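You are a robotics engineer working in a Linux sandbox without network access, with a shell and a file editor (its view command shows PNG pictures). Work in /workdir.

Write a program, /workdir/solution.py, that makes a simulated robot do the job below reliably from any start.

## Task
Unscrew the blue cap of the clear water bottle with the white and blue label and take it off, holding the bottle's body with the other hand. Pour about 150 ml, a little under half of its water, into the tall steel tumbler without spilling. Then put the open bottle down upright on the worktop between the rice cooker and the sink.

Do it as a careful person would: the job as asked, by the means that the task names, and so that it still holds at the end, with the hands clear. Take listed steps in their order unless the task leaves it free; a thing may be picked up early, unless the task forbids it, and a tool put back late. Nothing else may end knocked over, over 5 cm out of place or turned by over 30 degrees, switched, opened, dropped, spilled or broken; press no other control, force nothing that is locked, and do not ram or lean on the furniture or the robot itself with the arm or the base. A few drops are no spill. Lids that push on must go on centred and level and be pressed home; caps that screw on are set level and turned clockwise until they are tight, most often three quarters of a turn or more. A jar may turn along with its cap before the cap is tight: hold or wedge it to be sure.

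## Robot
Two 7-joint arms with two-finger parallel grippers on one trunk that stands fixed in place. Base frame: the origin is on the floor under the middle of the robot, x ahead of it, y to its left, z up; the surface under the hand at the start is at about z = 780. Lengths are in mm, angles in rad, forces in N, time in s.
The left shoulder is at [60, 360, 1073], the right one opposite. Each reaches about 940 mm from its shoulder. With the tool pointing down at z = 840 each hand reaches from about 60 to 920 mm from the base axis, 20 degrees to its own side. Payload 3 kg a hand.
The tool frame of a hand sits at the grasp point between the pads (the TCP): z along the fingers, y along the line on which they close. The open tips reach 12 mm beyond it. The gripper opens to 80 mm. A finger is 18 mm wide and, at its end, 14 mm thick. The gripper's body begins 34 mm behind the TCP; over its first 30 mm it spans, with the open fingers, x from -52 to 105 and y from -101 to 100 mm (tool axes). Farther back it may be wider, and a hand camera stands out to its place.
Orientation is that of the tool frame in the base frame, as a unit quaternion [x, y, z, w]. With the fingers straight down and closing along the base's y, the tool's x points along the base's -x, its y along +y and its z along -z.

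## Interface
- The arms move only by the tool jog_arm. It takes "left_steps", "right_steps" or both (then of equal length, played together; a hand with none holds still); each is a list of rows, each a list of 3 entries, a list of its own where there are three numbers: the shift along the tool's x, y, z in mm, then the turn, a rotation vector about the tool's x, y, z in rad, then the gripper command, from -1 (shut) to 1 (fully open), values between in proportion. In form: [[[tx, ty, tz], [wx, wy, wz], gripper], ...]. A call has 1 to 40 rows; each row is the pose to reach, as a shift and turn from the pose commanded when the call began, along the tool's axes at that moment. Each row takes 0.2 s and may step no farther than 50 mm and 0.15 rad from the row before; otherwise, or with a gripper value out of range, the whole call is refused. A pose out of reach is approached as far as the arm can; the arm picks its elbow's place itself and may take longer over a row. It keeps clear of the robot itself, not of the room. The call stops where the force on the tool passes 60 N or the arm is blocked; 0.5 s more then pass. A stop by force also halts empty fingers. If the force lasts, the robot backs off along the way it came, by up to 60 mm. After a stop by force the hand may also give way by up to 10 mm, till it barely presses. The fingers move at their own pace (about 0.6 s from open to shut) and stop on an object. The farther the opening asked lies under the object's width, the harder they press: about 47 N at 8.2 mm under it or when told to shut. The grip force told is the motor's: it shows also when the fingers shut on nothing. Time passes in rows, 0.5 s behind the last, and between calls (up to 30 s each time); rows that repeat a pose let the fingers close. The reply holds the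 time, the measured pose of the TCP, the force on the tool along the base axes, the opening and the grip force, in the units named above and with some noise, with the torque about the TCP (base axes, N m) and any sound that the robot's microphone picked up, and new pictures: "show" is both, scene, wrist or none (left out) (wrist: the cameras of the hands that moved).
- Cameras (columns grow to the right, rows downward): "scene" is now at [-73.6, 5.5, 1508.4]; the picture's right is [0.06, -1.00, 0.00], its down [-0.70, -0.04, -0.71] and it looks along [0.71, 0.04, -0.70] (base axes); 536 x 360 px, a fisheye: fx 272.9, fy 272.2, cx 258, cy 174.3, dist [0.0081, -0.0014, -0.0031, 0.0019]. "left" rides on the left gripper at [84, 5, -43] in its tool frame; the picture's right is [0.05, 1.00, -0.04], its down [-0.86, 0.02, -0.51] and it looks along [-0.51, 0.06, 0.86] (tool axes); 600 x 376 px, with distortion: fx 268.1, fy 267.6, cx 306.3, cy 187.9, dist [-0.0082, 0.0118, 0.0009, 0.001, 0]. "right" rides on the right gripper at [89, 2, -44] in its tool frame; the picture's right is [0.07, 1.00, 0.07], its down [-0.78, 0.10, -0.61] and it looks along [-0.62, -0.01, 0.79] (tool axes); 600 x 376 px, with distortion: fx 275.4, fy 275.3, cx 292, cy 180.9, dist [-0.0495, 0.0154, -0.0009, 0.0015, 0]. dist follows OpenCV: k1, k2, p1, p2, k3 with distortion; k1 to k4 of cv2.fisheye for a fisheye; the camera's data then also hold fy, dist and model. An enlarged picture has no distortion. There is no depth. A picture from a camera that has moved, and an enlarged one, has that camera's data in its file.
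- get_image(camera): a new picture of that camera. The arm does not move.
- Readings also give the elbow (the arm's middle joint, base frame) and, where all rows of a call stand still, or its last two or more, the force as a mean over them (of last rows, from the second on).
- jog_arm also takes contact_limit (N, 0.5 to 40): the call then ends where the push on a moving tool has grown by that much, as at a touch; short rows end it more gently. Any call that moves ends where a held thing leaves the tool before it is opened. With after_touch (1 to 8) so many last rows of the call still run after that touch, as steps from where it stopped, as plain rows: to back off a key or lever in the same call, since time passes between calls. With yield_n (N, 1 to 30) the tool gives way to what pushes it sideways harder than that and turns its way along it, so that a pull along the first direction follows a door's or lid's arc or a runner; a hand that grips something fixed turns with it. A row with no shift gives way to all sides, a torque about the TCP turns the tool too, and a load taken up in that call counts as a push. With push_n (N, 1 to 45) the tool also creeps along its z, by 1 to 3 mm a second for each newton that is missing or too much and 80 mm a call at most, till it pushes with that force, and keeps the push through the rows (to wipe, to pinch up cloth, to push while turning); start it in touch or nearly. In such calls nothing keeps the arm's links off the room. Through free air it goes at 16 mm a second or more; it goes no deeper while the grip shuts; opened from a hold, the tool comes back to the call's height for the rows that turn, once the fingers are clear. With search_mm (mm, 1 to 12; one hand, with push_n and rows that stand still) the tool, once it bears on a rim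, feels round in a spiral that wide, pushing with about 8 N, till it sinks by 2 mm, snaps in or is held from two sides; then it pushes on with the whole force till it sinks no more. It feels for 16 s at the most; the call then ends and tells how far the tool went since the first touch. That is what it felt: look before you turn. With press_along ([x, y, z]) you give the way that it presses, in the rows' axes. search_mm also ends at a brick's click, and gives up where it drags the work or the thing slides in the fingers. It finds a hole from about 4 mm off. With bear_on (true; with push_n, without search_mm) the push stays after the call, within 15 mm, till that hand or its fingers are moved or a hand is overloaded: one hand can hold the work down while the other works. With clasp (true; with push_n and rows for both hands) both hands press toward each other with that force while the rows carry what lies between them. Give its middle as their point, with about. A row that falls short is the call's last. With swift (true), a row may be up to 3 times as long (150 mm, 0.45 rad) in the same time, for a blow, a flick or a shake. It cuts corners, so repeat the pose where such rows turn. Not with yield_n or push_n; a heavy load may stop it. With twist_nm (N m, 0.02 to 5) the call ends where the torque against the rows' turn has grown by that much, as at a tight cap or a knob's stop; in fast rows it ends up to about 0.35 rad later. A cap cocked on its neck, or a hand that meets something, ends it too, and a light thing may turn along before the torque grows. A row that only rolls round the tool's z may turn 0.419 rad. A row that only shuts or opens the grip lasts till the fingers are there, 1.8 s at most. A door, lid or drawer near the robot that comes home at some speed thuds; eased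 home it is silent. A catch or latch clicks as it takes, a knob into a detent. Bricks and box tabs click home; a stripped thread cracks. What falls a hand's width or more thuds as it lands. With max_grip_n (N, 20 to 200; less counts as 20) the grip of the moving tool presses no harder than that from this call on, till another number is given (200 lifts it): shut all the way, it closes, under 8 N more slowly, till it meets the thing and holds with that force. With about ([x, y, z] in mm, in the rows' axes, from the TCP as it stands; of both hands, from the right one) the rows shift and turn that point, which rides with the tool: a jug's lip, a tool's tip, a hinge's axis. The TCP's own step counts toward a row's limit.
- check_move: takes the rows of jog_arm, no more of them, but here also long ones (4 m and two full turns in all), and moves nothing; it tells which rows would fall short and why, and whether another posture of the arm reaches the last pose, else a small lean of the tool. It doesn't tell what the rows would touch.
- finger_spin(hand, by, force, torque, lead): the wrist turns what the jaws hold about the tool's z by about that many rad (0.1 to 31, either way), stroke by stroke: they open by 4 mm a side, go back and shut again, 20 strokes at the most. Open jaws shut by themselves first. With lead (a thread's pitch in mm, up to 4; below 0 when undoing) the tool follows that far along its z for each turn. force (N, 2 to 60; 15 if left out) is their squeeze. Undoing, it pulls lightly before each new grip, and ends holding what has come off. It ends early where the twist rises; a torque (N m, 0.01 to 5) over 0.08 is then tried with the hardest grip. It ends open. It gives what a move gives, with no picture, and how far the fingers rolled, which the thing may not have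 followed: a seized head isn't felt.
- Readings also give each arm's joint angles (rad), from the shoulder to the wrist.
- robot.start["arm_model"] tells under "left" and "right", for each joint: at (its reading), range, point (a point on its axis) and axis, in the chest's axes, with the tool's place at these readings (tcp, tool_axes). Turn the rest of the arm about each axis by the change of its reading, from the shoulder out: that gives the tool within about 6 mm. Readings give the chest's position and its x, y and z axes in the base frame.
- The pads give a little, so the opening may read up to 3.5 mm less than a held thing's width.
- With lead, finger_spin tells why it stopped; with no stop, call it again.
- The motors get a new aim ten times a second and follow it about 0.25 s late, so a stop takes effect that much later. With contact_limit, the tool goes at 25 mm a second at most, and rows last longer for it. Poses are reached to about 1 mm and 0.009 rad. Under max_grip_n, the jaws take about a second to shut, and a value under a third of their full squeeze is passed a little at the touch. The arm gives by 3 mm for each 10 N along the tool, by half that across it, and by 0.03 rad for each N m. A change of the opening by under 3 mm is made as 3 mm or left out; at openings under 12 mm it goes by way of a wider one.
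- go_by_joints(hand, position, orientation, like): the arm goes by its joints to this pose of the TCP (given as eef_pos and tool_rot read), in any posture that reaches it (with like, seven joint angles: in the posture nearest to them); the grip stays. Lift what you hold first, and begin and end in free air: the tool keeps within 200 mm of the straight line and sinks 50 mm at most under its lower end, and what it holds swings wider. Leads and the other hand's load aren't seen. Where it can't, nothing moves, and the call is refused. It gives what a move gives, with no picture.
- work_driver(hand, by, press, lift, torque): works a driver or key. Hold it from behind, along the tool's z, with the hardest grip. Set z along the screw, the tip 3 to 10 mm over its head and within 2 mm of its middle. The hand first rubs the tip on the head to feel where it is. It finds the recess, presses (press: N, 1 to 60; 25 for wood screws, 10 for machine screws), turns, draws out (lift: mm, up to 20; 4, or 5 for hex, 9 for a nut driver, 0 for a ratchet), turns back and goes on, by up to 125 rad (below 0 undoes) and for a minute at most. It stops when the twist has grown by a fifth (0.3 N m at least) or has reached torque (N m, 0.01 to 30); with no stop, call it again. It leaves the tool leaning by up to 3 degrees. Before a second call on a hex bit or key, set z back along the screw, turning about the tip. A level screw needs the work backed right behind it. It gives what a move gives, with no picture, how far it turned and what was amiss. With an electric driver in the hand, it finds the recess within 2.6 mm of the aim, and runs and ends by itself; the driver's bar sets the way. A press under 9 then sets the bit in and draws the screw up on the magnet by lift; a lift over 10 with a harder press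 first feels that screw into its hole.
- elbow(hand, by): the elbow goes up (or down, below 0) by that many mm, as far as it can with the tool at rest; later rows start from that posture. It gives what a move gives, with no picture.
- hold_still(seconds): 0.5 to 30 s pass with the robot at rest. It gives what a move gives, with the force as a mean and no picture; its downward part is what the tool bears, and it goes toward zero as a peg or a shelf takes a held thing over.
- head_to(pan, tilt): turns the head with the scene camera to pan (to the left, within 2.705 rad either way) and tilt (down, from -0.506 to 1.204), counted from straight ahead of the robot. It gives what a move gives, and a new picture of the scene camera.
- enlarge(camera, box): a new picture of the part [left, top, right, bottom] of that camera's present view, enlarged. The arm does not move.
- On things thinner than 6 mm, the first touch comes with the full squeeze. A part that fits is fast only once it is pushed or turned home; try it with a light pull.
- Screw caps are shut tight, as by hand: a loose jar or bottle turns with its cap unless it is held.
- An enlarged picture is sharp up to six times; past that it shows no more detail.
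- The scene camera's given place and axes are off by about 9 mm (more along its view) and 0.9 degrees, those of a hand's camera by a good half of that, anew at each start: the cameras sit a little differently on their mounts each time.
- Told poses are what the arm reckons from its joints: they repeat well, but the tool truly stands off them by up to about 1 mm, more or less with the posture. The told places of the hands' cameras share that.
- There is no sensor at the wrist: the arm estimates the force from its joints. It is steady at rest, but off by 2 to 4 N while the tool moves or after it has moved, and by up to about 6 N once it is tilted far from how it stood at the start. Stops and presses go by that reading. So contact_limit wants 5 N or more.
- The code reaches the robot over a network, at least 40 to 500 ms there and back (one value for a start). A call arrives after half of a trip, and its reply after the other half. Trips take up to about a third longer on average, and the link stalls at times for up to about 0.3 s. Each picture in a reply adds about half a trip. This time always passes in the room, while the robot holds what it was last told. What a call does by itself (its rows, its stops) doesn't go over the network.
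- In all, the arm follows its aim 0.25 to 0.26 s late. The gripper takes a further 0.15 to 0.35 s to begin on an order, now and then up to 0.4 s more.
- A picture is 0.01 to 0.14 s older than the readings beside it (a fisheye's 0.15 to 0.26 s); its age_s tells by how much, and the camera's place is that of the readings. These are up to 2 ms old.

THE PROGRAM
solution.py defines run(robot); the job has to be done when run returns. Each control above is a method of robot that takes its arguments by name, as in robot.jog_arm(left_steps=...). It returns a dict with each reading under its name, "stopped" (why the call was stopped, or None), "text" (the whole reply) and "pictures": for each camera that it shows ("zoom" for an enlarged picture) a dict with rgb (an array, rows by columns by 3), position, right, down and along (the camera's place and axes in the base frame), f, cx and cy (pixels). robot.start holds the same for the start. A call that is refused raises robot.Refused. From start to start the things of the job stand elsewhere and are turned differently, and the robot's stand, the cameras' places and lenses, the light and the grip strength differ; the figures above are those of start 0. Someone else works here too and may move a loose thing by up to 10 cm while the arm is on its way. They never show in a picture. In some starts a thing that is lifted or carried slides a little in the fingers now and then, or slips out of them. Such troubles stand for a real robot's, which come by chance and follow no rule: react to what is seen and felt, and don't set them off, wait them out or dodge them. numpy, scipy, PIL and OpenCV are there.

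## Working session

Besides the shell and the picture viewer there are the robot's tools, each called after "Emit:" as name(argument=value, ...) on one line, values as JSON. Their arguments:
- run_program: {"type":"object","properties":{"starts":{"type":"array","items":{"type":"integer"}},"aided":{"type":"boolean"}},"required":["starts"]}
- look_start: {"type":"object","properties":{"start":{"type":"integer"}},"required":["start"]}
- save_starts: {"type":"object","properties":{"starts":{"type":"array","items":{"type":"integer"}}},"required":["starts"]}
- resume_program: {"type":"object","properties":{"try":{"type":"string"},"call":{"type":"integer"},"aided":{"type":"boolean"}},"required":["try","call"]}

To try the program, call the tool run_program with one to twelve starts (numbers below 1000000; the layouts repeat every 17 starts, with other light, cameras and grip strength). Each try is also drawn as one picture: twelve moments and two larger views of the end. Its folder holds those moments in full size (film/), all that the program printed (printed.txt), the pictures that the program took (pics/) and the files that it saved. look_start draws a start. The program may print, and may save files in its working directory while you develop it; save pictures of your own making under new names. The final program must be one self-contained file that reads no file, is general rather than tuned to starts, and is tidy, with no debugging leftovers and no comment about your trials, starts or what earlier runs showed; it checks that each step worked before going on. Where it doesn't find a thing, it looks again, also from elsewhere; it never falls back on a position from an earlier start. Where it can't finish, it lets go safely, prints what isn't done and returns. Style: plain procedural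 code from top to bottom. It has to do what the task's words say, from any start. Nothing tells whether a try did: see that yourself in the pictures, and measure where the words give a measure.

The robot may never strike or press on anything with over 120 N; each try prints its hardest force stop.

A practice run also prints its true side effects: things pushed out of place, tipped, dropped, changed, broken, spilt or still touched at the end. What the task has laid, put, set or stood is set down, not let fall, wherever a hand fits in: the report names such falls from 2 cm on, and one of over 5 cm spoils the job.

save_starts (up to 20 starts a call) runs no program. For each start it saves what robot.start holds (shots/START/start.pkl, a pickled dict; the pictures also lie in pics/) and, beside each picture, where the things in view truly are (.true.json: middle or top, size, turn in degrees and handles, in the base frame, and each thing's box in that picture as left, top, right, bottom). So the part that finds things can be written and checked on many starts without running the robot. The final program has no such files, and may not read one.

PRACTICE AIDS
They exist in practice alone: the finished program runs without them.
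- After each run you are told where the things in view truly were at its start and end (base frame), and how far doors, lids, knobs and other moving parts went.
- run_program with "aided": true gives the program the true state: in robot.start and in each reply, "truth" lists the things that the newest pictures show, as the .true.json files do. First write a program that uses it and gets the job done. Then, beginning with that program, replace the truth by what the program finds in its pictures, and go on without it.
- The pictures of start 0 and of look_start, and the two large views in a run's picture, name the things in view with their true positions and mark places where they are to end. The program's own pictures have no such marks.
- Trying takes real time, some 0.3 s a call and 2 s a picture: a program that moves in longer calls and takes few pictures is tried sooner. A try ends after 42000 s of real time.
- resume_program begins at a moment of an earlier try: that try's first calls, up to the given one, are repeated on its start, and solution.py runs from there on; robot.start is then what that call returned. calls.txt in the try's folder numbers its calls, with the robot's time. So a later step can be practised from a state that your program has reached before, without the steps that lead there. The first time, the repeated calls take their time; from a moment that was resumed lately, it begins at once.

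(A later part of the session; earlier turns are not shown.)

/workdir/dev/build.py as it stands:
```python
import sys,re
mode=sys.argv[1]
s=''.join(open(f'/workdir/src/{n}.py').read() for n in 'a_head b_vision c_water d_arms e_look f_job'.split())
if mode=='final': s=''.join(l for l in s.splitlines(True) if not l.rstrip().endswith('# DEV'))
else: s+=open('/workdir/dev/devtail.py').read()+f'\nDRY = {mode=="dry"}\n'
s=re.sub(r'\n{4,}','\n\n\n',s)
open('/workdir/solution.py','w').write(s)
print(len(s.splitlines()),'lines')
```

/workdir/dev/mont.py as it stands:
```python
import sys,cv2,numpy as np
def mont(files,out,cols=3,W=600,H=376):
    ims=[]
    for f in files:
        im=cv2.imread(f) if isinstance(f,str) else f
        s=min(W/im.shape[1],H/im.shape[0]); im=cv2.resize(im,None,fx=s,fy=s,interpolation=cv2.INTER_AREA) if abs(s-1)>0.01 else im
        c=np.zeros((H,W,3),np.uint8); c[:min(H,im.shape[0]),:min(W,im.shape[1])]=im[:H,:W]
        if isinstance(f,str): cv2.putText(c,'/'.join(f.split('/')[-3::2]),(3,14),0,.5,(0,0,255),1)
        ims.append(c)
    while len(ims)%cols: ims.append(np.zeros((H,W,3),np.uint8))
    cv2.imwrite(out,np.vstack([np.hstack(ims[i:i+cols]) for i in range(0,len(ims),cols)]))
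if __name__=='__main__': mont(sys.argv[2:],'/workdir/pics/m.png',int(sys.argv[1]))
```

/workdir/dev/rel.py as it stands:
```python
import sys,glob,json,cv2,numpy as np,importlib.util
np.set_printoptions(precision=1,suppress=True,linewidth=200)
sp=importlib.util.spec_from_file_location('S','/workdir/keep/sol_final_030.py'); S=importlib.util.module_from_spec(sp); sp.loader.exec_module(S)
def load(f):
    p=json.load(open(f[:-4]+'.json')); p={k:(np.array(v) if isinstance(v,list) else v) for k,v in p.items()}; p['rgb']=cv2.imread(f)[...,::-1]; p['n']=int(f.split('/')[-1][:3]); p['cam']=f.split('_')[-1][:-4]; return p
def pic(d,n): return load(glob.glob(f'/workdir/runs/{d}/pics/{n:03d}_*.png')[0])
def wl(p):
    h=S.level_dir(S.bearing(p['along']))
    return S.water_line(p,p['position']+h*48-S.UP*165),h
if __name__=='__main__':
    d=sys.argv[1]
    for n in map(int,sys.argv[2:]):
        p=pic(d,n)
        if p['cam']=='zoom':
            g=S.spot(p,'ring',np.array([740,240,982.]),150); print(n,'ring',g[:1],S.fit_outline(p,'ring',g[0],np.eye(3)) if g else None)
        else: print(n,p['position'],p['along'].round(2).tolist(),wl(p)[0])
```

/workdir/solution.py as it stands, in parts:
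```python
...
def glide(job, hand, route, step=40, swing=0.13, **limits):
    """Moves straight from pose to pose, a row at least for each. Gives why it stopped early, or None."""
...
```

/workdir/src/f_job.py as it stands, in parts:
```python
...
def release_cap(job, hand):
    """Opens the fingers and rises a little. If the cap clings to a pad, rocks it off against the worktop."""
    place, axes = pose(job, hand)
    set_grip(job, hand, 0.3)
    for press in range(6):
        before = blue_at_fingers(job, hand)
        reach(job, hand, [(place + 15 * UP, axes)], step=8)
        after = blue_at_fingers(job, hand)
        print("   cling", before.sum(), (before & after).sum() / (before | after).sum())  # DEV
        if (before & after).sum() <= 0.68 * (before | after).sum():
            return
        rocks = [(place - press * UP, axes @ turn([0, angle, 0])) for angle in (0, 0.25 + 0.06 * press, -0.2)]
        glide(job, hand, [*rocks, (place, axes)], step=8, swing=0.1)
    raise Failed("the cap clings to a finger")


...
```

```bash
cd /workdir && sed -n 118,166p runs/029_start239/log.txt | cut -c1-260; for r in 018_start115 018_start118 027_start26; do echo == $r; grep -n -B6 -A5 "cling" runs/$r/log.txt | cut -c1-220 | head -40; done; python3 dev/mont.py 4 runs/029_start239/pics/{098,100,101,103,105,106,120,122,123,125,127,128}_right.png; python3 -c "
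import cv2; im=cv2.imread('pics/m.png'); cv2.imwrite('pics/m.png',cv2.resize(im,None,fx=.7,fy=.7))"
```

```text
      TRUTH water bottle [347.0, 732.0, 878.0] tilt 0 yaw 127.0
   choose set the cap down [60.   -0.21  0.2   0.  ] ease 0.45 best 0.45
#81 jog_arm right rows 13 t=104.4 real 10 [635.2, 225.6, 807.7] q [ 0.76  1.16  0.07  0.96 -0.08  0.82  0.03] F [0.2, 1.6, 0.4] w 31.4 26.8 
      TRUTH water bottle [347.0, 732.0, 879.0] tilt 0 yaw 127.0
      TRUTH water bottle cap [636.0, 227.0, 800.0] tilt 11 yaw -107.0
#82 jog_arm right rows 13 t=106.8 real 6 [635.1, 226.3, 792.9] q [ 0.76  1.2   0.07  0.93 -0.08  0.81  0.03] F [0.6, 1.6, 2.2] w 31.4 26.3 ["stopped in row 9 (right hand): the force on the tool changed by as much as was asked; the commanded pose now lies on th
      TRUTH water bottle cap [636.0, 227.0, 785.0] tilt 11 yaw -107.0
      TRUTH sink cupboard right door [696.0, 113.0, 371.0] tilt None yaw None
#83 jog_arm right rows 2 t=108.0 real 3 [635.1, 226.4, 792.8] q [ 0.76  1.2   0.07  0.93 -0.08  0.81  0.03] F [1.3, 1.8, 1.2] w 51.4 0.1 
      TRUTH water bottle cap [643.0, 221.0, 786.0] tilt 12 yaw -107.0
#85 jog_arm right rows 2 t=109.2 real 2 [635.6, 226.5, 807.4] q [ 0.76  1.17  0.07  0.95 -0.08  0.83  0.03] F [0.5, 0.6, -0.6] w 51.4 0.1 
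      TRUTH water bottle cap [644.0, 221.0, 801.0] tilt 12 yaw -107.0
      TRUTH water bottle cap [643.0, 221.0, 801.0] tilt 12 yaw -107.0
   cling 8205 0.9851310176721512
#88 jog_arm right rows 13 t=110.8 real 3 [634.7, 225.8, 793.4] q [ 0.77  1.38  0.07  0.56 -0.07  1.11  0.01] F [1.4, 1.0, 0.5] w 51.4 0.0 ['right hand out of reach, approached as far as the arm can: row 4 (row 4: the arm is stretched; short by 0.0 mm and 0.052
      TRUTH water bottle cap [642.0, 220.0, 787.0] tilt 7 yaw -107.0
#90 jog_arm right rows 2 t=112.1 real 3 [635.0, 226.3, 807.6] q [ 0.76  1.16  0.07  0.96 -0.08  0.82  0.04] F [0.2, 1.5, 0.9] w 51.4 0.1 
      TRUTH water bottle cap [643.0, 221.0, 801.0] tilt 13 yaw -107.0
   cling 8351 0.9730571189079152
      TRUTH water bottle cap [643.0, 221.0, 802.0] tilt 13 yaw -107.0
#93 jog_arm right rows 15 t=114.1 real 4 [632.6, 224.4, 792.6] q [ 0.78  1.44  0.06  0.45 -0.06  1.18  0.01] F [1.1, 1.3, 0.2] w 51.4 0.2 ['right hand out of reach, approached as far as the arm can: row 5 (row 5: the arm is stretched; short by 3.0 mm and 0.105
      TRUTH water bottle cap [640.0, 218.0, 786.0] tilt 6 yaw -107.0
#95 jog_arm right rows 2 t=115.2 real 2 [635.5, 225.8, 807.6] q [ 0.79  1.17  0.01  0.95 -0.01  0.83  0.  ] F [0.4, 1.7, 1.8] w 51.4 0.1 
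      TRUTH water bottle cap [643.0, 220.0, 801.0] tilt 12 yaw -107.0
      TRUTH water bottle cap [644.0, 220.0, 801.0] tilt 12 yaw -107.0
   cling 8394 0.9699785561115082
#98 jog_arm right rows 16 t=117.2 real 4 [634.3, 225.7, 791.9] q [ 0.79  1.44  0.01  0.46 -0.    1.16 -0.  ] F [0.6, 1.1, 1.2] w 51.4 0.1 ['right hand out of reach, approached as far as the arm can: row 5 (row 5: the arm is stretched; short by 1.0 mm and 0.07 
      TRUTH water bottle cap [642.0, 219.0, 785.0] tilt 6 yaw -107.0
      TRUTH water bottle cap [642.0, 219.0, 784.0] tilt 6 yaw -107.0
#100 jog_arm right rows 3 t=118.7 real 3 [634.6, 225.5, 806.2] q [ 0.79  1.16  0.    0.96 -0.01  0.82  0.01] F [0.3, 0.7, 1.7] w 51.4 0.1 
      TRUTH water bottle cap [643.0, 220.0, 799.0] tilt 12 yaw -107.0
      TRUTH water bottle [347.0, 732.0, 878.0] tilt 0 yaw 127.0
      TRUTH water bottle cap [643.0, 220.0, 800.0] tilt 12 yaw -107.0
   cling 8385 0.9726893261776983
      TRUTH water bottle [347.0, 732.0, 879.0] tilt 0 yaw 127.0
#103 jog_arm right rows 18 t=120.7 real 4 [634.7, 226.1, 790.8] q [ 0.79  1.44  0.01  0.45 -0.    1.16  0.  ] F [1.3, 1.0, 0.9] w 51.4 0.1 ['right hand out of reach, approached as far as the arm can: row 5 (row 5: the arm is stretched; short by 1.0 mm and 0.07
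      TRUTH water bottle cap [642.0, 220.0, 784.0] tilt 6 yaw -107.0
#105 jog_arm right rows 3 t=122.0 real 3 [635.1, 226.0, 808.1] q [ 0.79  1.16  0.01  0.96 -0.    0.82  0.  ] F [-0.1, -0.1, 0.9] w 51.4 0.1 
      TRUTH water bottle cap [643.0, 220.0, 801.0] tilt 10 yaw -106.0
   cling 8365 0.9622235505080693
#108 jog_arm right rows 18 t=124.2 real 4 [634.3, 226.0, 789.6] q [ 0.79  1.44  0.01  0.46 -0.    1.16  0.  ] F [0.6, 2.3, 2.3] w 51.4 0.1 ['right hand out of reach, approached as far as the arm can: row 5 (row 5: the arm is stretched; short by 1.0 mm and 0.08
      TRUTH water bottle cap [641.0, 222.0, 782.0] tilt 0 yaw -106.0
#110 jog_arm right rows 3 t=125.6 real 3 [635.0, 225.7, 807.7] q [ 0.8   1.16 -0.    0.96  0.    0.82  0.  ] F [0.4, 0.7, 0.7] w 51.4 0.0 
   cling 7934 0.26682631711620874
#113 jog_arm right rows 5 t=127.5 real 3 [612.5, 202.2, 968.0] q [ 0.79  0.76  0.01  1.25 -0.01  0.93  0.  ] F [1.1, 1.1, 0.3] w 51.4 0.2 
      TRUTH water bottle [347.0, 732.0, 878.0] tilt 0 yaw 127.0
   choose watch [  0.4 110. ] ease 0.50 best 0.50
#114 jog_arm right rows 7 t=129.6 real 5 [558.7, 89.5, 1171.1] q [ 0.38  0.14  0.29  1.78  0.49  0.89 -1.09] F [-0.1, 1.5, -0.4] w 79.5 0.2 
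      TRUTH water bottle [347.0, 733.0, 878.0] tilt 0 yaw 127.0
== 018_start115
136-#96 jog_arm right rows 2 t=121.5 real 4 [601.6, -318.0, 799.2] q [-0.08  0.46  0.11  2.35 -0.27  0.14 -0.39] F [0.0, -0.2, -0.5] w 52.5 0.0 
137-      TRUTH water bottle cap [611.0, -326.0, 789.0] tilt 12 yaw 65.0
138-#98 jog_arm right rows 2 t=123.1 real 3 [601.5, -317.9, 813.7] q [-0.09  0.42  0.13  2.36 -0.26  0.17 -0.4 ] F [-0.6, -0.1, -0.3] w 52.5 0.1 
139-      TRUTH water bottle [706.0, -73.0, 881.0] tilt 0 yaw 174.0
140-      TRUTH water bottle cap [611.0, -325.0, 803.0] tilt 13 yaw 65.0
141-      TRUTH water bottle [705.0, -73.0, 881.0] tilt 0 yaw 174.0
142:   cling 9059 0.9917209405011591
143-#101 jog_arm right rows 14 t=127.4 real 9 [601.3, -318.9, 799.9] q [-0.08  0.46  0.12  2.35 -0.24  0.15 -0.43] F [-0.7, 0.5, 0.0] w 52.5 0.0 
144-      TRUTH water bottle cap [612.0, -323.0, 785.0] tilt 0 yaw 62.0
145-#103 jog_arm right rows 2 t=129.0 real 3 [601.4, -318.1, 814.4] q [-0.07  0.42  0.12  2.36 -0.24  0.18 -0.41] F [-0.5, 0.4, -0.1] w 52.5 0.0 
146:   cling 7290 0.4901234567901235
147-#106 jog_arm right rows 5 t=131.6 real 4 [566.4, -318.8, 972.0] q [-0.17 -0.05  0.26  2.48  0.02  0.52 -0.6 ] F [0.1, 0.5, -0.5] w 52.5 0.1 
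148-   choose watch [  0.4 250. ] ease 0.50 best 0.50
149-#107 jog_arm right rows 6 t=133.6 real 4 [590.5, -331.4, 1171.6] q [-0.1  -0.25  0.05  2.19  0.48  0.97 -1.16] F [-1.0, 0.2, -0.3] w 80.1 0.2 
150-   look right tumbler guess [-5. -9.  1.] fit [ 0.   1.2 -0.2]
151-         -> err [-0.6  1.2  0.6] sd [1.3 0.9 1.1]
== 018_start118
93-      TRUTH sink cupboard left door [560.0, -140.0, 373.0] tilt None yaw None
94-#68 jog_arm right rows 2 t=80.0 real 3 [691.4, -76.2, 792.3] q [ 0.28  0.83  0.16  1.59 -0.17  0.75  0.1 ] F [-0.3, 0.7, 1.6] w 52.5 0.4 
95-      TRUTH water bottle cap [695.0, -85.0, 784.0] tilt 0 yaw 76.0
96-#70 jog_arm right rows 2 t=81.1 real 2 [691.4, -76.2, 806.7] q [ 0.28  0.79  0.17  1.6  -0.17  0.76  0.1 ] F [-0.6, 0.9, -0.4] w 52.5 0.1 
97-      TRUTH water bottle cap [695.0, -85.0, 798.0] tilt 0 yaw 76.0
98-      TRUTH water bottle cap [696.0, -85.0, 799.0] tilt 0 yaw 76.0
99:   cling 7857 0.9935089728904162
100-#73 jog_arm right rows 14 t=84.8 real 9 [691.0, -75.1, 793.4] q [ 0.29  0.82  0.16  1.6  -0.17  0.73  0.1 ] F [0.0, 0.4, 1.2] w 52.5 0.1 
101-      TRUTH water bottle cap [694.0, -84.0, 784.0] tilt 0 yaw 77.0
102-#75 jog_arm right rows 2 t=85.9 real 2 [691.7, -76.9, 806.7] q [ 0.28  0.8   0.16  1.6  -0.17  0.76  0.1 ] F [0.1, -0.4, 0.1] w 52.5 0.0 
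103:   cling 8125 0.5227076923076923
104-#78 jog_arm right rows 5 t=87.8 real 4 [691.6, -77.0, 970.9] q [ 0.26  0.54  0.2   1.57 -0.12  1.04  0.07] F [-0.1, 0.0, 0.2] w 52.5 0.1 
105-   choose watch [  0.4 110. ] ease 0.50 best 0.50
106-#79 jog_arm right rows 8 t=90.1 real 5 [726.3, -296.6, 1176.5] q [-0.24  0.2   0.27  1.64  0.38  1.1  -1.18] F [-0.8, 2.3, 0.5] w 79.9 0.2 
107-   look right tumbler guess [ -4. -10.  -0.] fit [-0.4 -1.9  0.2]
108-         -> err [-0.1 -2.1 -0.1] sd [1.7 1.3 1.4]
== 027_start26
98-#70 jog_arm right rows 8 t=114.2 real 4 [691.7, -17.3, 793.0] q [ 0.4   0.9   0.13  1.45 -0.14  0.81  0.08] F [3.9, -2.1, -0.6] w 32.3 23.6 ["stopped in row 4 (right hand): the force on the tool changed by as much as 
99-#71 jog_arm right rows 2 t=115.9 real 4 [690.8, -17.0, 793.0] q [ 0.4   0.89  0.13  1.45 -0.14  0.81  0.08] F [4.0, -2.2, -0.9] w 52.3 0.0 
100-      TRUTH water bottle cap [686.0, -9.0, 794.0] tilt 3 yaw -139.0
101-#73 jog_arm right rows 2 t=117.9 real 3 [691.6, -17.9, 807.8] q [ 0.39  0.87  0.13  1.46 -0.13  0.83  0.08] F [1.2, -3.2, -2.2] w 52.3 0.1 
102-      TRUTH water bottle cap [687.0, -10.0, 809.0] tilt 3 yaw -139.0
103-      TRUTH water bottle cap [687.0, -10.0, 808.0] tilt 3 yaw -139.0
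104:   cling 7981 0.992356847512843
105-#76 jog_arm right rows 14 t=123.1 real 9 [692.1, -17.8, 792.9] q [ 0.39  0.89  0.13  1.45 -0.14  0.8   0.08] F [2.7, -2.0, -0.5] w 52.3 0.1 
106-      TRUTH water bottle cap [687.0, -10.0, 794.0] tilt 3 yaw -139.0
107-#78 jog_arm right rows 2 t=125.0 real 3 [691.0, -17.2, 807.5] q [ 0.39  0.86  0.13  1.47 -0.13  0.82  0.08] F [3.0, 0.5, -0.2] w 52.3 0.0 
108-      TRUTH water bottle cap [686.0, -9.0, 808.0] tilt 3 yaw -139.0
109-      TRUTH water bottle cap [686.0, -9.0, 808.0] tilt 2 yaw -139.0
110:   cling 7987 0.9917365719293852
111-#81 jog_arm right rows 14 t=130.3 real 9 [691.7, -16.9, 793.3] q [ 0.4   0.9   0.12  1.45 -0.14  0.81  0.08] F [0.6, -1.5, -1.1] w 52.3 0.1 
112-      TRUTH water bottle cap [687.0, -9.0, 794.0] tilt 3 yaw -139.0
113-#83 jog_arm right rows 2 t=132.2 real 3 [692.5, -17.3, 807.6] q [ 0.39  0.87  0.13  1.45 -0.13  0.84  0.07] F [0.6, -1.6, -2.7] w 52.3 0.2 
114-      TRUTH water bottle cap [688.0, -9.0, 808.0] tilt 2 yaw -139.0
115-      TRUTH water bottle cap [688.0, -9.0, 809.0] tilt 2 yaw -139.0
116:   cling 7992 0.9908658658658659
117-      TRUTH water bottle cap [688.0, -9.0, 808.0] tilt 2 yaw -139.0
118-#86 jog_arm right rows 14 t=137.3 real 9 [690.9, -17.6, 793.6] q [ 0.4   0.89  0.12  1.45 -0.14  0.81  0.08] F [2.0, 0.4, -1.4] w 52.3 0.1 
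119-      TRUTH water bottle cap [686.0, -9.0, 794.0] tilt 2 yaw -139.0
120-#88 jog_arm right rows 2 t=139.3 real 3 [691.9, -17.7, 808.3] q [ 0.4   0.87  0.12  1.46 -0.13  0.83  0.09] F [2.3, -2.1, -2.4] w 52.3 0.0 
121-      TRUTH water bottle cap [687.0, -9.0, 809.0] tilt 2 yaw -140.0
122:   cling 7978 0.9903484582602156
123-      TRUTH water bottle cap [687.0, -9.0, 808.0] tilt 2 yaw -140.0
124-#91 jog_arm right rows 14 t=144.3 real 8 [692.2, -17.1, 792.9] q [ 0.4   0.9   0.12  1.45 -0.13  0.81  0.08] F [3.7, -1.2, 0.3] w 52.2 0.0 
125-      TRUTH water bottle cap [687.0, -9.0, 794.0] tilt 2 yaw -140.0
126-#93 jog_arm right rows 2 t=146.2 real 3 [691.7, -17.1, 807.8] q [ 0.4   0.87  0.13  1.46 -0.13  0.82  0.08] F [1.5, -1.2, -2.4] w 52.3 0.0 
127-      TRUTH water bottle cap [687.0, -9.0, 808.0] tilt 2 yaw -140.0
128:   cling 7970 0.9915934755332497
129-#96 jog_arm right rows 14 t=151.3 real 9 [691.3, -16.8, 793.0] q [ 0.4   0.9   0.12  1.45 -0.13  0.81  0.08] F [1.2, -1.0, 0.3] w 52.2 0.0 
130-      TRUTH water bottle cap [687.0, -9.0, 794.0] tilt 2 yaw -140.0
131-#98 jog_arm right rows 2 t=153.3 real 3 [692.2, -17.4, 807.9] q [ 0.4   0.87  0.13  1.46 -0.13  0.83  0.08] F [-0.4, -1.6, -0.3] w 52.3 0.0 
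132-      TRUTH water bottle cap [687.0, -9.0, 809.0] tilt 2 yaw -140.0
133:   cling 8000 0.989875
134-      TRUTH water bottle cap [687.0, -9.0, 808.0] tilt 2 yaw -140.0
135-#101 jog_arm right rows 14 t=158.4 real 9 [691.3, -17.1, 793.5] q [ 0.4   0.89  0.12  1.45 -0.14  0.81  0.08] F [1.8, -2.5, -1.0] w 52.3 0.1 
136-      TRUTH water bottle cap [686.0, -9.0, 794.0] tilt 2 yaw -139.0
137:Letting go: the cap clings to a finger.
```

View /workdir/pics/m.png

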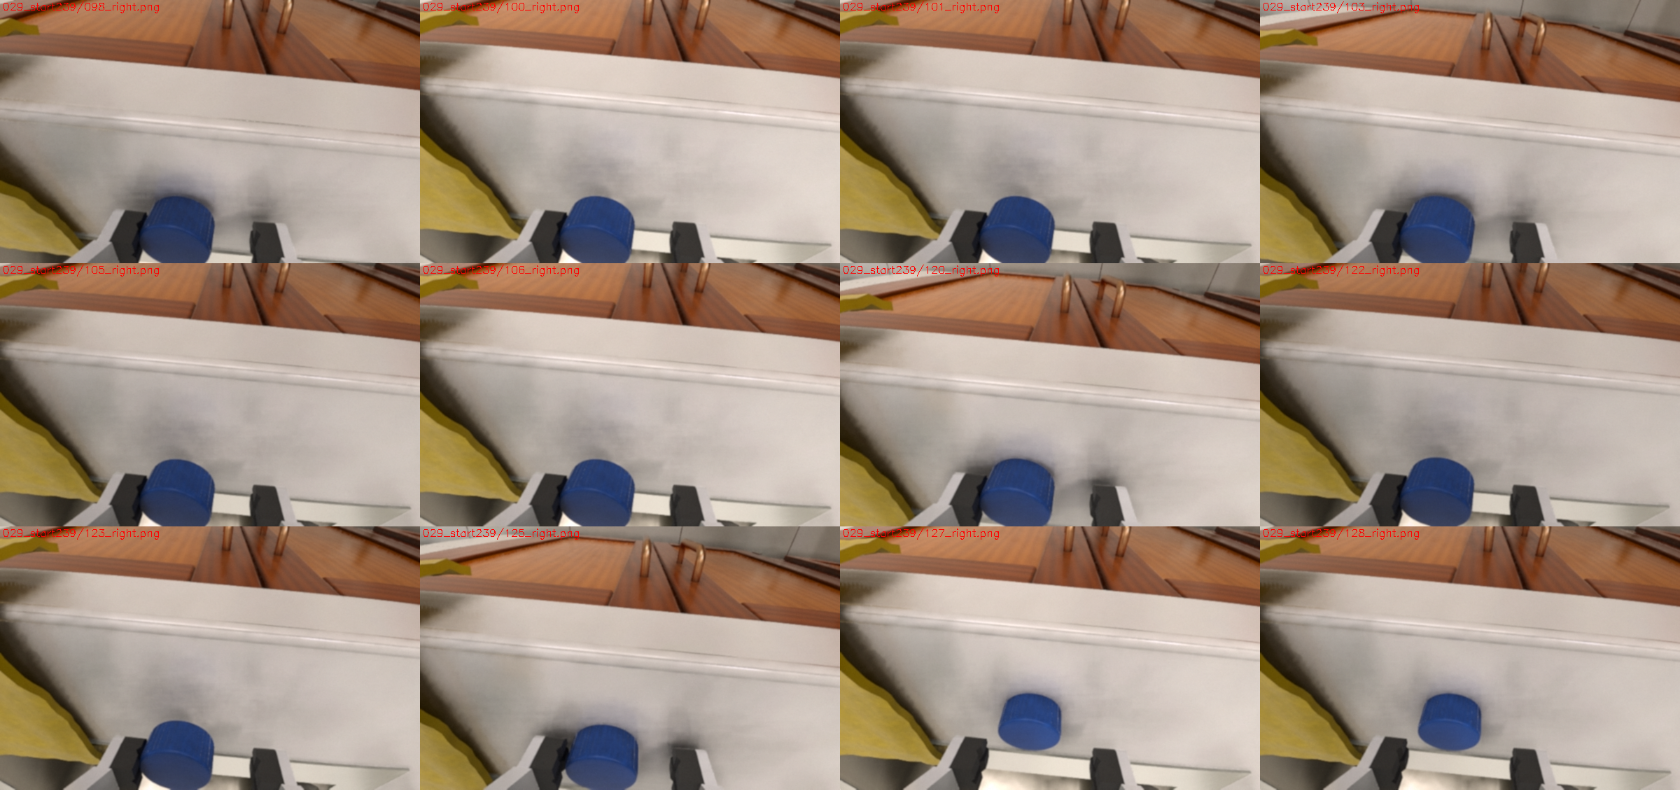

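```bash
cd /workdir && python3 - <<'E'
p='src/f_job.py'
s=open(p).read()
def sub(a,b):
    global s
    assert s.count(a)==1,(a,s.count(a))
    s=s.replace(a,b)
sub("for angle in (0, 0.25 + 0.06 * press, -0.2)]\n        glide(job, hand, [*rocks, (place, axes)], step=8, swing=0.1)\n",
    "for angle in (0, -0.2, 0.25 + 0.05 * press)]\n        glide(job, hand, rocks, step=8, swing=0.1)\n        glide(job, hand, [(place, axes)], swing=0.1)\n")
sub("    for press in range(6):\n        before = blue_at","    for press in range(8):\n        before = blue_at")
open(p,'w').write(s)
E
python3 dev/build.py final; python3 -m py_compile solution.py; grep -n -A17 "^def release_cap" solution.py
```

```text
1195 lines
1044:def release_cap(job, hand):
1045-    """Opens the fingers and rises a little. If the cap clings to a pad, rocks it off against the worktop."""
1046-    place, axes = pose(job, hand)
1047-    set_grip(job, hand, 0.3)
1048-    for press in range(8):
1049-        before = blue_at_fingers(job, hand)
1050-        reach(job, hand, [(place + 15 * UP, axes)], step=8)
1051-        after = blue_at_fingers(job, hand)
1052-        if (before & after).sum() <= 0.68 * (before | after).sum():
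1053-            return
1054-        rocks = [(place - press * UP, axes @ turn([0, angle, 0])) for angle in (0, -0.2, 0.25 + 0.05 * press)]
1055-        glide(job, hand, rocks, step=8, swing=0.1)
1056-        glide(job, hand, [(place, axes)], swing=0.1)
1057-    raise Failed("the cap clings to a finger")
1058-
1059-
1060-def tilted(job, heading, toward, tilt):
1061-    """The holder's pose for that tilt of the bottle: the steeper, the nearer its lip is to the rim."""
```

Emit:
run_program(starts=[5001,239,215,318,340,341,342,358,375,357,359,392])

```text
start 5001: the program ran to its end; ended at 185 s after 116 calls; force stops 0; side effects: none; picture: runs/032_start5001/film.png
truly, at the start (base frame, mm): water bottle middle [768.0, -89.0, 874.0], turned 34.0 degrees; steel tumbler middle [898.0, 68.0, 865.0], turned 32.0 degrees; back worktop top [803.0, 234.0, 770.0], turned -89.0 degrees; water bottle cap middle [768.0, -89.0, 974.0], turned 34.0 degrees
truly, at the end (base frame, mm): water bottle middle [768.0, 240.0, 874.0], turned 51.0 degrees; steel tumbler middle [898.0, 68.0, 865.0], turned 32.0 degrees; back worktop top [803.0, 234.0, 770.0], turned -89.0 degrees; water bottle cap middle [775.0, -86.0, 778.0], turned -95.0 degrees
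truly, parts that move: rice cooker cook lever slides from 0 (shut) to 16 (open) mm: -0 at the start, -0 to -0 on the way, -0 at the end; sink cupboard left door turns from 0 (shut) to 100 (open) degrees: 0 at the start, 0 to 0 on the way, 0 at the end
Done: poured about 139 ml.

start 239: the program ran to its end; ended at 192 s after 157 calls; force stops 0; side effects: none; picture: runs/032_start239/film.png
truly, at the start (base frame, mm): water bottle middle [530.0, 468.0, 878.0], turned 75.0 degrees; steel tumbler middle [612.0, 816.0, 869.0], turned 159.0 degrees; back worktop top [348.0, 723.0, 774.0], turned -46.0 degrees; water bottle cap middle [530.0, 468.0, 978.0], turned 75.0 degrees
truly, at the end (base frame, mm): water bottle middle [345.0, 735.0, 878.0], turned 124.0 degrees; steel tumbler middle [612.0, 816.0, 869.0], turned 159.0 degrees; back worktop top [348.0, 723.0, 774.0], turned -46.0 degrees; water bottle cap middle [640.0, 226.0, 782.0], turned -111.0 degrees
truly, parts that move: rice cooker cook lever slides from 0 (shut) to 16 (open) mm: -0 at the start, -0 to -0 on the way, -0 at the end; sink cupboard right door turns from 0 (shut) to 100 (open) degrees: 0 at the start, 0 to 0 on the way, 0 at the end
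Trouble: the bottle slid in the fingers.
Done: poured about 152 ml.

start 215: the program ran to its end; ended at 146 s after 111 calls; force stops 0; side effects: none; picture: runs/032_start215/film.png
truly, at the start (base frame, mm): water bottle middle [646.0, 49.0, 883.0], turned -28.0 degrees; steel tumbler middle [966.0, 280.0, 874.0], turned -6.0 degrees; back worktop top [700.0, 329.0, 779.0], turned -87.0 degrees; water bottle cap middle [646.0, 49.0, 983.0], turned -28.0 degrees
truly, at the end (base frame, mm): water bottle middle [657.0, 328.0, 883.0], turned -14.0 degrees; steel tumbler middle [966.0, 280.0, 874.0], turned -6.0 degrees; back worktop top [700.0, 329.0, 779.0], turned -87.0 degrees; water bottle cap middle [678.0, 2.0, 787.0], turned -162.0 degrees
truly, parts that move: rice cooker cook lever slides from 0 (shut) to 16 (open) mm: -0 at the start, -0 to -0 on the way, -0 at the end; sink cupboard left door turns from 0 (shut) to 100 (open) degrees: 0 at the start, 0 to 0 on the way, 0 at the end
Done: poured about 142 ml.

start 318: the program ran to its end; ended at 165 s after 110 calls; force stops 0; side effects: none; picture: runs/032_start318/film.png
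truly, at the start (base frame, mm): water bottle middle [707.0, 43.0, 889.0], turned -2.0 degrees; steel tumbler middle [836.0, 317.0, 881.0], turned 162.0 degrees; back worktop top [700.0, 346.0, 786.0], turned -83.0 degrees; water bottle cap middle [707.0, 43.0, 989.0], turned -2.0 degrees
truly, at the end (base frame, mm): water bottle middle [652.0, 342.0, 889.0], turned 15.0 degrees; steel tumbler middle [836.0, 317.0, 881.0], turned 162.0 degrees; back worktop top [700.0, 346.0, 786.0], turned -83.0 degrees; water bottle cap middle [708.0, -30.0, 793.0], turned -135.0 degrees
truly, parts that move: rice cooker cook lever slides from 0 (shut) to 16 (open) mm: -0 at the start, -0 to -0 on the way, -0 at the end; sink cupboard left door turns from 0 (shut) to 100 (open) degrees: 0 at the start, 0 to 0 on the way, 0 at the end
Done: poured about 146 ml.

start 340: the program ran to its end; ended at 158 s after 114 calls; force stops 0; side effects: none; picture: runs/032_start340/film.png
truly, at the start (base frame, mm): water bottle middle [740.0, -110.0, 884.0], turned -170.0 degrees; steel tumbler middle [877.0, -27.0, 875.0], turned 21.0 degrees; back worktop top [777.0, 165.0, 780.0], turned -97.0 degrees; water bottle cap middle [740.0, -110.0, 984.0], turned -170.0 degrees
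truly, at the end (base frame, mm): water bottle middle [746.0, 191.0, 884.0], turned -154.0 degrees; steel tumbler middle [877.0, -27.0, 875.0], turned 21.0 degrees; back worktop top [777.0, 165.0, 780.0], turned -97.0 degrees; water bottle cap middle [710.0, -94.0, 788.0], turned 64.0 degrees
truly, parts that move: rice cooker cook lever slides from 0 (shut) to 16 (open) mm: -0 at the start, -0 to -0 on the way, -0 at the end; sink cupboard left door turns from 0 (shut) to 100 (open) degrees: 0 at the start, 0 to 0 on the way, 0 at the end
Done: poured about 151 ml.

start 341: the program ran to its end; ended at 211 s after 161 calls; force stops 0; side effects: none; picture: runs/032_start341/film.png
truly, at the start (base frame, mm): water bottle middle [530.0, 468.0, 878.0], turned 75.0 degrees; steel tumbler middle [612.0, 816.0, 869.0], turned 159.0 degrees; back worktop top [348.0, 723.0, 774.0], turned -46.0 degrees; water bottle cap middle [530.0, 468.0, 978.0], turned 75.0 degrees
truly, at the end (base frame, mm): water bottle middle [343.0, 734.0, 878.0], turned 131.0 degrees; steel tumbler middle [612.0, 816.0, 869.0], turned 159.0 degrees; back worktop top [348.0, 723.0, 774.0], turned -46.0 degrees; water bottle cap middle [644.0, 229.0, 782.0], turned -107.0 degrees
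truly, parts that move: rice cooker cook lever slides from 0 (shut) to 16 (open) mm: -0 at the start, -0 to -0 on the way, -0 at the end; sink cupboard right door turns from 0 (shut) to 100 (open) degrees: 0 at the start, 0 to 0 on the way, 0 at the end
Done: poured about 141 ml.

start 342: the program ran to its end; ended at 160 s after 111 calls; force stops 0; side effects: none; picture: runs/032_start342/film.png
truly, at the start (base frame, mm): water bottle middle [700.0, -249.0, 890.0], turned 65.0 degrees; steel tumbler middle [925.0, -147.0, 881.0], turned -35.0 degrees; back worktop top [893.0, -40.0, 786.0], turned -128.0 degrees; water bottle cap middle [700.0, -249.0, 990.0], turned 65.0 degrees
truly, at the end (base frame, mm): water bottle middle [856.0, 30.0, 890.0], turned 92.0 degrees; steel tumbler middle [925.0, -147.0, 881.0], turned -35.0 degrees; back worktop top [893.0, -40.0, 786.0], turned -128.0 degrees; water bottle cap middle [758.0, -4.0, 794.0], turned 38.0 degrees
truly, parts that move: corner cupboard door turns from 0 (shut) to 100 (open) degrees: 0 at the start, 0 to 0 on the way, 0 at the end; rice cooker cook lever slides from 0 (shut) to 16 (open) mm: -0 at the start, -0 to -0 on the way, -0 at the end
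Done: poured about 151 ml.

start 358: the program ran to its end; ended at 1311 s after 728 calls; force stops 0; side effects: water is still touched; picture: runs/032_start358/film.png
truly, at the start (base frame, mm): water bottle middle [530.0, 468.0, 878.0], turned 75.0 degrees; steel tumbler middle [612.0, 816.0, 869.0], turned 159.0 degrees; back worktop top [348.0, 723.0, 774.0], turned -46.0 degrees; water bottle cap middle [530.0, 468.0, 978.0], turned 75.0 degrees
truly, at the end (base frame, mm): water bottle middle [305.0, 691.0, 880.0], turned 138.0 degrees; steel tumbler middle [612.0, 816.0, 869.0], turned 159.0 degrees; rice cooker cook lever middle [138.0, 1074.0, 873.0], slid to -0.0 (shut 0.0, open 16.0); soup pot lid middle [438.0, 1102.0, 899.0], turned 4.0 degrees; soup pot middle [438.0, 1102.0, 827.0], turned 4.0 degrees; water bottle cap middle [655.0, 225.0, 782.0], turned -106.0 degrees
truly, parts that move: rice cooker cook lever slides from 0 (shut) to 16 (open) mm: -0 at the start, -0 to -0 on the way, -0 at the end; sink cupboard right door turns from 0 (shut) to 100 (open) degrees: 0 at the start, 0 to 0 on the way, 0 at the end
Trouble: the bottle clings to a finger.
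Trouble: the bottle clings to a finger.
Trouble: the bottle clings to a finger.
Trouble: the bottle clings to a finger.
Trouble: the bottle clings to a finger.
Trouble: the bottle clings to a finger.
Trouble: the bottle clings to a finger.
Trouble: the bottle clings to a finger.
Not done: the bottle does not stand between the rice cooker and the sink.

start 375: the program ran to its end; ended at 168 s after 126 calls; force stops 0; side effects: none; picture: runs/032_start375/film.png
truly, at the start (base frame, mm): water bottle middle [529.0, 468.0, 878.0], turned 75.0 degrees; steel tumbler middle [611.0, 817.0, 869.0], turned 159.0 degrees; back worktop top [347.0, 723.0, 774.0], turned -46.0 degrees; water bottle cap middle [529.0, 468.0, 978.0], turned 75.0 degrees
truly, at the end (base frame, mm): water bottle middle [337.0, 729.0, 878.0], turned 131.0 degrees; steel tumbler middle [611.0, 817.0, 869.0], turned 159.0 degrees; back worktop top [347.0, 723.0, 774.0], turned -46.0 degrees; water bottle cap middle [645.0, 222.0, 782.0], turned -117.0 degrees
truly, parts that move: rice cooker cook lever slides from 0 (shut) to 16 (open) mm: -0 at the start, -0 to -0 on the way, -0 at the end; sink cupboard right door turns from 0 (shut) to 100 (open) degrees: 0 at the start, 0 to 0 on the way, 0 at the end
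Done: poured about 152 ml.

start 357: the program ran to its end; ended at 199 s after 114 calls; force stops 0; side effects: none; picture: runs/032_start357/film.png
truly, at the start (base frame, mm): water bottle middle [740.0, -110.0, 884.0], turned -170.0 degrees; steel tumbler middle [877.0, -27.0, 875.0], turned 21.0 degrees; back worktop top [777.0, 165.0, 780.0], turned -97.0 degrees; water bottle cap middle [740.0, -110.0, 984.0], turned -170.0 degrees
truly, at the end (base frame, mm): water bottle middle [767.0, 92.0, 884.0], turned -149.0 degrees; steel tumbler middle [877.0, -27.0, 875.0], turned 21.0 degrees; back worktop top [777.0, 165.0, 780.0], turned -97.0 degrees; water bottle cap middle [738.0, 183.0, 788.0], turned 165.0 degrees; rice cooker cook lever middle [914.0, 550.0, 879.0], slid to -0.0 (shut 0.0, open 16.0); rice cooker lid middle [863.0, 709.0, 999.0], turned to -0.0 degrees (shut 0.0, open 95.0)
truly, parts that move: corner cupboard door turns from 0 (shut) to 100 (open) degrees: 0 at the start, 0 to 0 on the way, 0 at the end; rice cooker lid turns from 0 (shut) to 95 (open) degrees: -0 at the start, -0 to -0 on the way, -0 at the end; rice cooker cook lever slides from 0 (shut) to 16 (open) mm: -0 at the start, -0 to -0 on the way, -0 at the end
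Done: poured about 152 ml.

start 359: the program ran to its end; ended at 154 s after 116 calls; force stops 0; side effects: none; picture: runs/032_start359/film.png
truly, at the start (base frame, mm): water bottle middle [700.0, -249.0, 890.0], turned 65.0 degrees; steel tumbler middle [925.0, -148.0, 881.0], turned -35.0 degrees; back worktop top [893.0, -40.0, 786.0], turned -128.0 degrees; water bottle cap middle [700.0, -249.0, 990.0], turned 65.0 degrees
truly, at the end (base frame, mm): water bottle middle [865.0, -14.0, 890.0], turned 87.0 degrees; steel tumbler middle [925.0, -148.0, 881.0], turned -35.0 degrees; back worktop top [893.0, -40.0, 786.0], turned -128.0 degrees; water bottle cap middle [801.0, 48.0, 794.0], turned 41.0 degrees
truly, parts that move: corner cupboard door turns from 0 (shut) to 100 (open) degrees: 0 at the start, 0 to 0 on the way, 0 at the end; rice cooker cook lever slides from 0 (shut) to 16 (open) mm: -0 at the start, -0 to -0 on the way, -0 at the end
Done: poured about 149 ml.

start 392: the program ran to its end; ended at 162 s after 127 calls; force stops 0; side effects: none; picture: runs/032_start392/film.png
truly, at the start (base frame, mm): water bottle middle [529.0, 468.0, 878.0], turned 75.0 degrees; steel tumbler middle [611.0, 817.0, 869.0], turned 159.0 degrees; back worktop top [347.0, 723.0, 774.0], turned -46.0 degrees; water bottle cap middle [529.0, 468.0, 978.0], turned 75.0 degrees
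truly, at the end (base frame, mm): water bottle middle [306.0, 688.0, 878.0], turned 127.0 degrees; steel tumbler middle [611.0, 817.0, 869.0], turned 159.0 degrees; back worktop top [347.0, 723.0, 774.0], turned -46.0 degrees; water bottle cap middle [635.0, 228.0, 782.0], turned -108.0 degrees
truly, parts that move: rice cooker cook lever slides from 0 (shut) to 16 (open) mm: -0 at the start, -0 to -0 on the way, -0 at the end; sink cupboard right door turns from 0 (shut) to 100 (open) degrees: 0 at the start, 0 to 0 on the way, 0 at the end
Done: poured about 156 ml.
```

```bash
cd /workdir; cp solution.py keep/sol_final_032.py; OMP_NUM_THREADS=1 timeout 560 python3 dev/relstat.py 032; sed -n 95,175p runs/032_start358/calls.txt | tr '\n' ';' | sed 's/ s / /g'; echo; ls runs/032_start358/pics | grep "left.png" | sed -n 1,60p | tr '\n' ' '
```

```text
032_start215 [(121, 0.4, 0.4)] [(10491.0, 0.44, 0.33)]
032_start239 [(71, 0.1, 0.2), (174, -0.1, 0.1)] [(6867.0, 0.46, 0.33)]
032_start318 [(122, -0.3, 0.4)] [(5997.0, 0.5, 0.37)]
032_start340 [] []
032_start341 [(122, 0.1, 0.2), (179, 0.3, 0.4)] [(8166.0, 0.44, 0.31)]
032_start342 [(122, 0.6, 0.6)] [(11152.0, 0.45, 0.34)]
032_start357 [(129, -0.2, 0.2)] [(6814.0, 0.46, 0.34)]
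032_start358 [(137, 1.7, 1.9), (139, -1.3, 1.5), (141, 3.0, 3.1), (144, -1.3, 1.6), (146, 2.7, 3.0), (148, -1.3, 1.4), (151, 4.8, 4.8), (153, -4.4, 4.4), (155, 3.4, 3.5), (157, -3.5, 3.8), (160, 4.9, 5.0), (162, -0.5, 8.2), (179, 3.6, 3.6), (181, -3.8, 4.1), (183, 4.2, 4.6), (185, -4.6, 4.7), (188, 4.3, 4.4), (190, -4.2, 4.4), (192, 5.4, 5.4), (194, -5.3, 5.3), (197, 4.8, 4.8), (199, -4.8, 4.8), (201, 5.2, 5.3), (217, 5.8, 5.8), (220, -5.6, 5.6), (222, 5.3, 5.3), (224, -5.6, 5.7), (226, 5.9, 5.9), (228, -5.1, 5.2), (231, 5.4, 5.5), (233, -6.2, 6.2), (235, 6.3, 6.3), (237, -6.1, 6.2), (239, 5.2, 5.3), (242, -1.4, 9.6), (258, 5.2, 5.4), (260, -5.7, 6.0), (262, 5.4, 5.8), (264, -5.2, 5.5), (267, 5.3, 5.5), (269, -5.3, 5.3), (271, 5.9, 5.9), (273, -5.9, 5.9), (275, 5.9, 5.9), (277, -6.1, 6.1), (280, 5.5, 5.5), (296, 5.5, 5.5), (298, -5.3, 5.3), (300, 4.6, 4.7), (302, -4.5, 4.6), (304, 5.0, 5.0), (306, -5.3, 5.3), (309, 4.8, 4.8), (311, -4.9, 5.0), (313, 5.5, 5.5), (315, -5.5, 5.5), (317, 5.7, 5.7), (319, 0.1, 8.5), (337, 4.8, 4.9), (339, -5.2, 5.3), (342, 5.3, 5.3), (344, -5.5, 5.5), (346, 5.3, 5.4), (348, -5.0, 5.0), (350, 4.9, 5.0), (352, -5.3, 5.4), (354, 5.5, 5.6), (356, -5.7, 5.8), (359, 5.5, 5.6), (374, 5.1, 5.1), (376, -4.7, 4.8), (379, 4.9, 5.2), (381, -5.3, 5.5), (383, 5.7, 5.7), (385, -5.9, 5.9), (387, 5.6, 5.6), (389, -5.1, 5.1), (391, 5.4, 5.5), (393, -5.6, 5.7), (396, 4.8, 5.0), (398, 1.8, 9.9), (413, 5.8, 5.8), (415, -5.7, 5.8), (418, 5.5, 5.8), (420, -5.5, 5.8), (422, 6.1, 6.2), (424, -6.5, 6.5), (426, 4.9, 5.0), (428, -4.5, 4.7), (430, 5.1, 5.2), (432, -5.4, 5.6), (434, 5.7, 5.8), (456, 6.4, 6.4), (458, -6.2, 6.2), (460, 5.5, 5.5), (462, -5.9, 6.0), (465, 5.3, 5.4), (467, -5.3, 5.3), (469, 4.6, 4.6), (471, -4.5, 4.5), (473, 5.7, 5.7), (475, -5.6, 5.6), (477,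 5.9, 5.9), (479, 0.9, 8.6), (495, 5.2, 5.2), (497, -5.4, 5.4), (499, 5.8, 5.8), (501, -5.1, 5.1), (503, 4.7, 4.7), (505, -4.8, 4.9), (507, 5.2, 5.2), (509, -5.8, 5.8), (512, 5.3, 5.3), (514, -5.2, 5.2), (516, 5.2, 5.2), (531, 4.9, 4.9), (533, -4.5, 4.5), (535, 4.2, 4.2), (538, -4.4, 4.4), (540, 4.5, 4.5), (542, -4.7, 4.7), (544, 4.8, 4.8), (546, -4.8, 5.0), (548, 4.7, 4.8), (550, -4.6, 4.7), (552, 4.7, 4.8), (554, 3.1, 9.4), (570, 5.5, 5.5), (572, -5.2, 5.2), (574, 5.2, 5.3), (578, 4.3, 4.3), (580, -4.3, 4.3), (582, 5.0, 5.0), (584, -5.2, 5.2), (586, 4.7, 4.8), (588, -4.7, 4.8), (591, 4.6, 4.6), (606, 5.1, 5.2), (608, -5.0, 5.2), (610, 5.2, 5.3), (612, -5.5, 5.5), (614, 5.1, 5.2), (616, -5.3, 5.3), (618, 5.5, 5.5), (620, -5.5, 5.5), (623, 5.3, 5.3), (625, -5.2, 5.3), (627, 5.1, 5.5), (629, 1.7, 10.1), (644, 5.1, 5.1), (646, -5.1, 5.1), (648, 5.4, 5.4), (650, -5.5, 5.5), (652, 5.4, 5.5), (654, -5.6, 5.7), (657, 5.6, 5.6), (659, -5.7, 5.7), (661, 5.4, 5.4), (663, -5.5, 5.7), (665, 5.9, 6.1), (680, 4.7, 4.8), (682, -4.7, 4.7), (684, 5.4, 5.5), (686, -5.6, 5.7), (689, 5.0, 5.1), (691, -5.3, 5.4), (693, 5.7, 5.8), (695, -5.7, 5.7), (697, 5.2, 5.4), (699, -5.2, 5.5), (701, 5.3, 5.5), (703, 0.1, 9.6), (718, 5.5, 5.6), (720, -5.6, 5.7), (722, 5.4, 5.5), (725, -6.2, 6.3), (727, 5.5, 5.7), (729, -5.7, 6.0), (731, 6.4, 6.5), (733, -5.9, 5.9), (735, 5.1, 5.1), (737, -5.3, 5.5), (739, 5.7, 5.9), (741, -0.5, 10.5), (756, 6.7, 6.8), (758, -6.6, 6.8), (761, 6.2, 6.4), (763, -6.4, 6.5), (765, 6.3, 6.4), (767, -6.4, 6.6), (769, 5.8, 6.1), (771, -5.7, 5.9), (773, 5.4, 5.6), (775, -5.7, 5.8), (777, 6.7, 6.8)] [(4509.0, 0.46, 0.31)]
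032_start359 [(126, 0.5, 0.7)] [(10467.0, 0.43, 0.31)]
032_start375 [(140, 0.6, 0.6)] [(5964.0, 0.44, 0.31)]
032_start392 [(140, 0.2, 0.2)] [(7672.0, 0.51, 0.31)]
032_start5001 [(125, 6.0, 6.0), (127, -5.6, 10.0), (130, 0.0, 0.2)] [(6169.0, 0.9, 0.54)]
95 144.5 hold_still;96 144.8 get_image;97 145.4 get_image;98 145.8 enlarge;99 146.2 get_image;100 146.6 enlarge;101 149.4 jog_arm;102 149.7 get_image;103 150.1 enlarge;104 152.0 jog_arm;105 160.5 jog_arm;106 164.3 jog_arm;107 166.1 hold_still;108 166.3 get_image;109 167.1 get_image;110 167.5 enlarge;111 170.2 jog_arm;112 172.0 hold_still;113 172.2 get_image;114 175.2 jog_arm;115 178.8 jog_arm;116 182.9 jog_arm;117 183.2 get_image;118 184.7 jog_arm;119 185.0 get_image;120 190.6 jog_arm;121 190.9 get_image;122 192.6 jog_arm;123 192.9 get_image;124 198.4 jog_arm;125 198.7 get_image;126 200.2 jog_arm;127 200.5 get_image;128 206.5 jog_arm;129 206.8 get_image;130 208.4 jog_arm;131 208.6 get_image;132 214.6 jog_arm;133 214.9 get_image;134 216.5 jog_arm;135 216.8 get_image;136 222.7 jog_arm;137 223.0 get_image;138 224.7 jog_arm;139 225.0 get_image;140 231.4 jog_arm;141 233.5 jog_arm;142 235.3 hold_still;143 235.5 get_image;144 236.2 get_image;145 236.6 enlarge;146 238.4 hold_still;147 238.7 get_image;148 240.9 hold_still;149 241.2 get_image;150 242.8 jog_arm;151 244.1 jog_arm;152 245.6 jog_arm;153 250.2 jog_arm;154 250.4 get_image;155 252.1 jog_arm;156 252.4 get_image;157 258.0 jog_arm;158 258.3 get_image;159 260.0 jog_arm;160 260.3 get_image;161 265.9 jog_arm;162 266.1 get_image;163 267.8 jog_arm;164 268.0 get_image;165 274.0 jog_arm;166 274.3 get_image;167 276.1 jog_arm;168 276.3 get_image;169 282.3 jog_arm;170 282.5 get_image;171 284.1 jog_arm;172 284.4 get_image;173 290.4 jog_arm;174 290.6 get_image;175 292.2 jog_arm;
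000_left.png 005_left.png 007_left.png 015_left.png 018_left.png 020_left.png 024_left.png 026_left.png 029_left.png 031_left.png 034_left.png 036_left.png 041_left.png 047_left.png 051_left.png 058_left.png 060_left.png 064_left.png 068_left.png 087_left.png 091_left.png 109_left.png 113_left.png 114_left.png 126_left.png 132_left.png 137_left.png 139_left.png 141_left.png 144_left.png 146_left.png 148_left.png 151_left.png 153_left.png 155_left.png 157_left.png 160_left.png 162_left.png 167_left.png 171_left.png 173_left.png 179_left.png 181_left.png 183_left.png 185_left.png 188_left.png 190_left.png 192_left.png 194_left.png 197_left.png 199_left.png 201_left.png 203_left.png 210_left.png 212_left.png 217_left.png 220_left.png 222_left.png 224_left.png 226_left.png 
```

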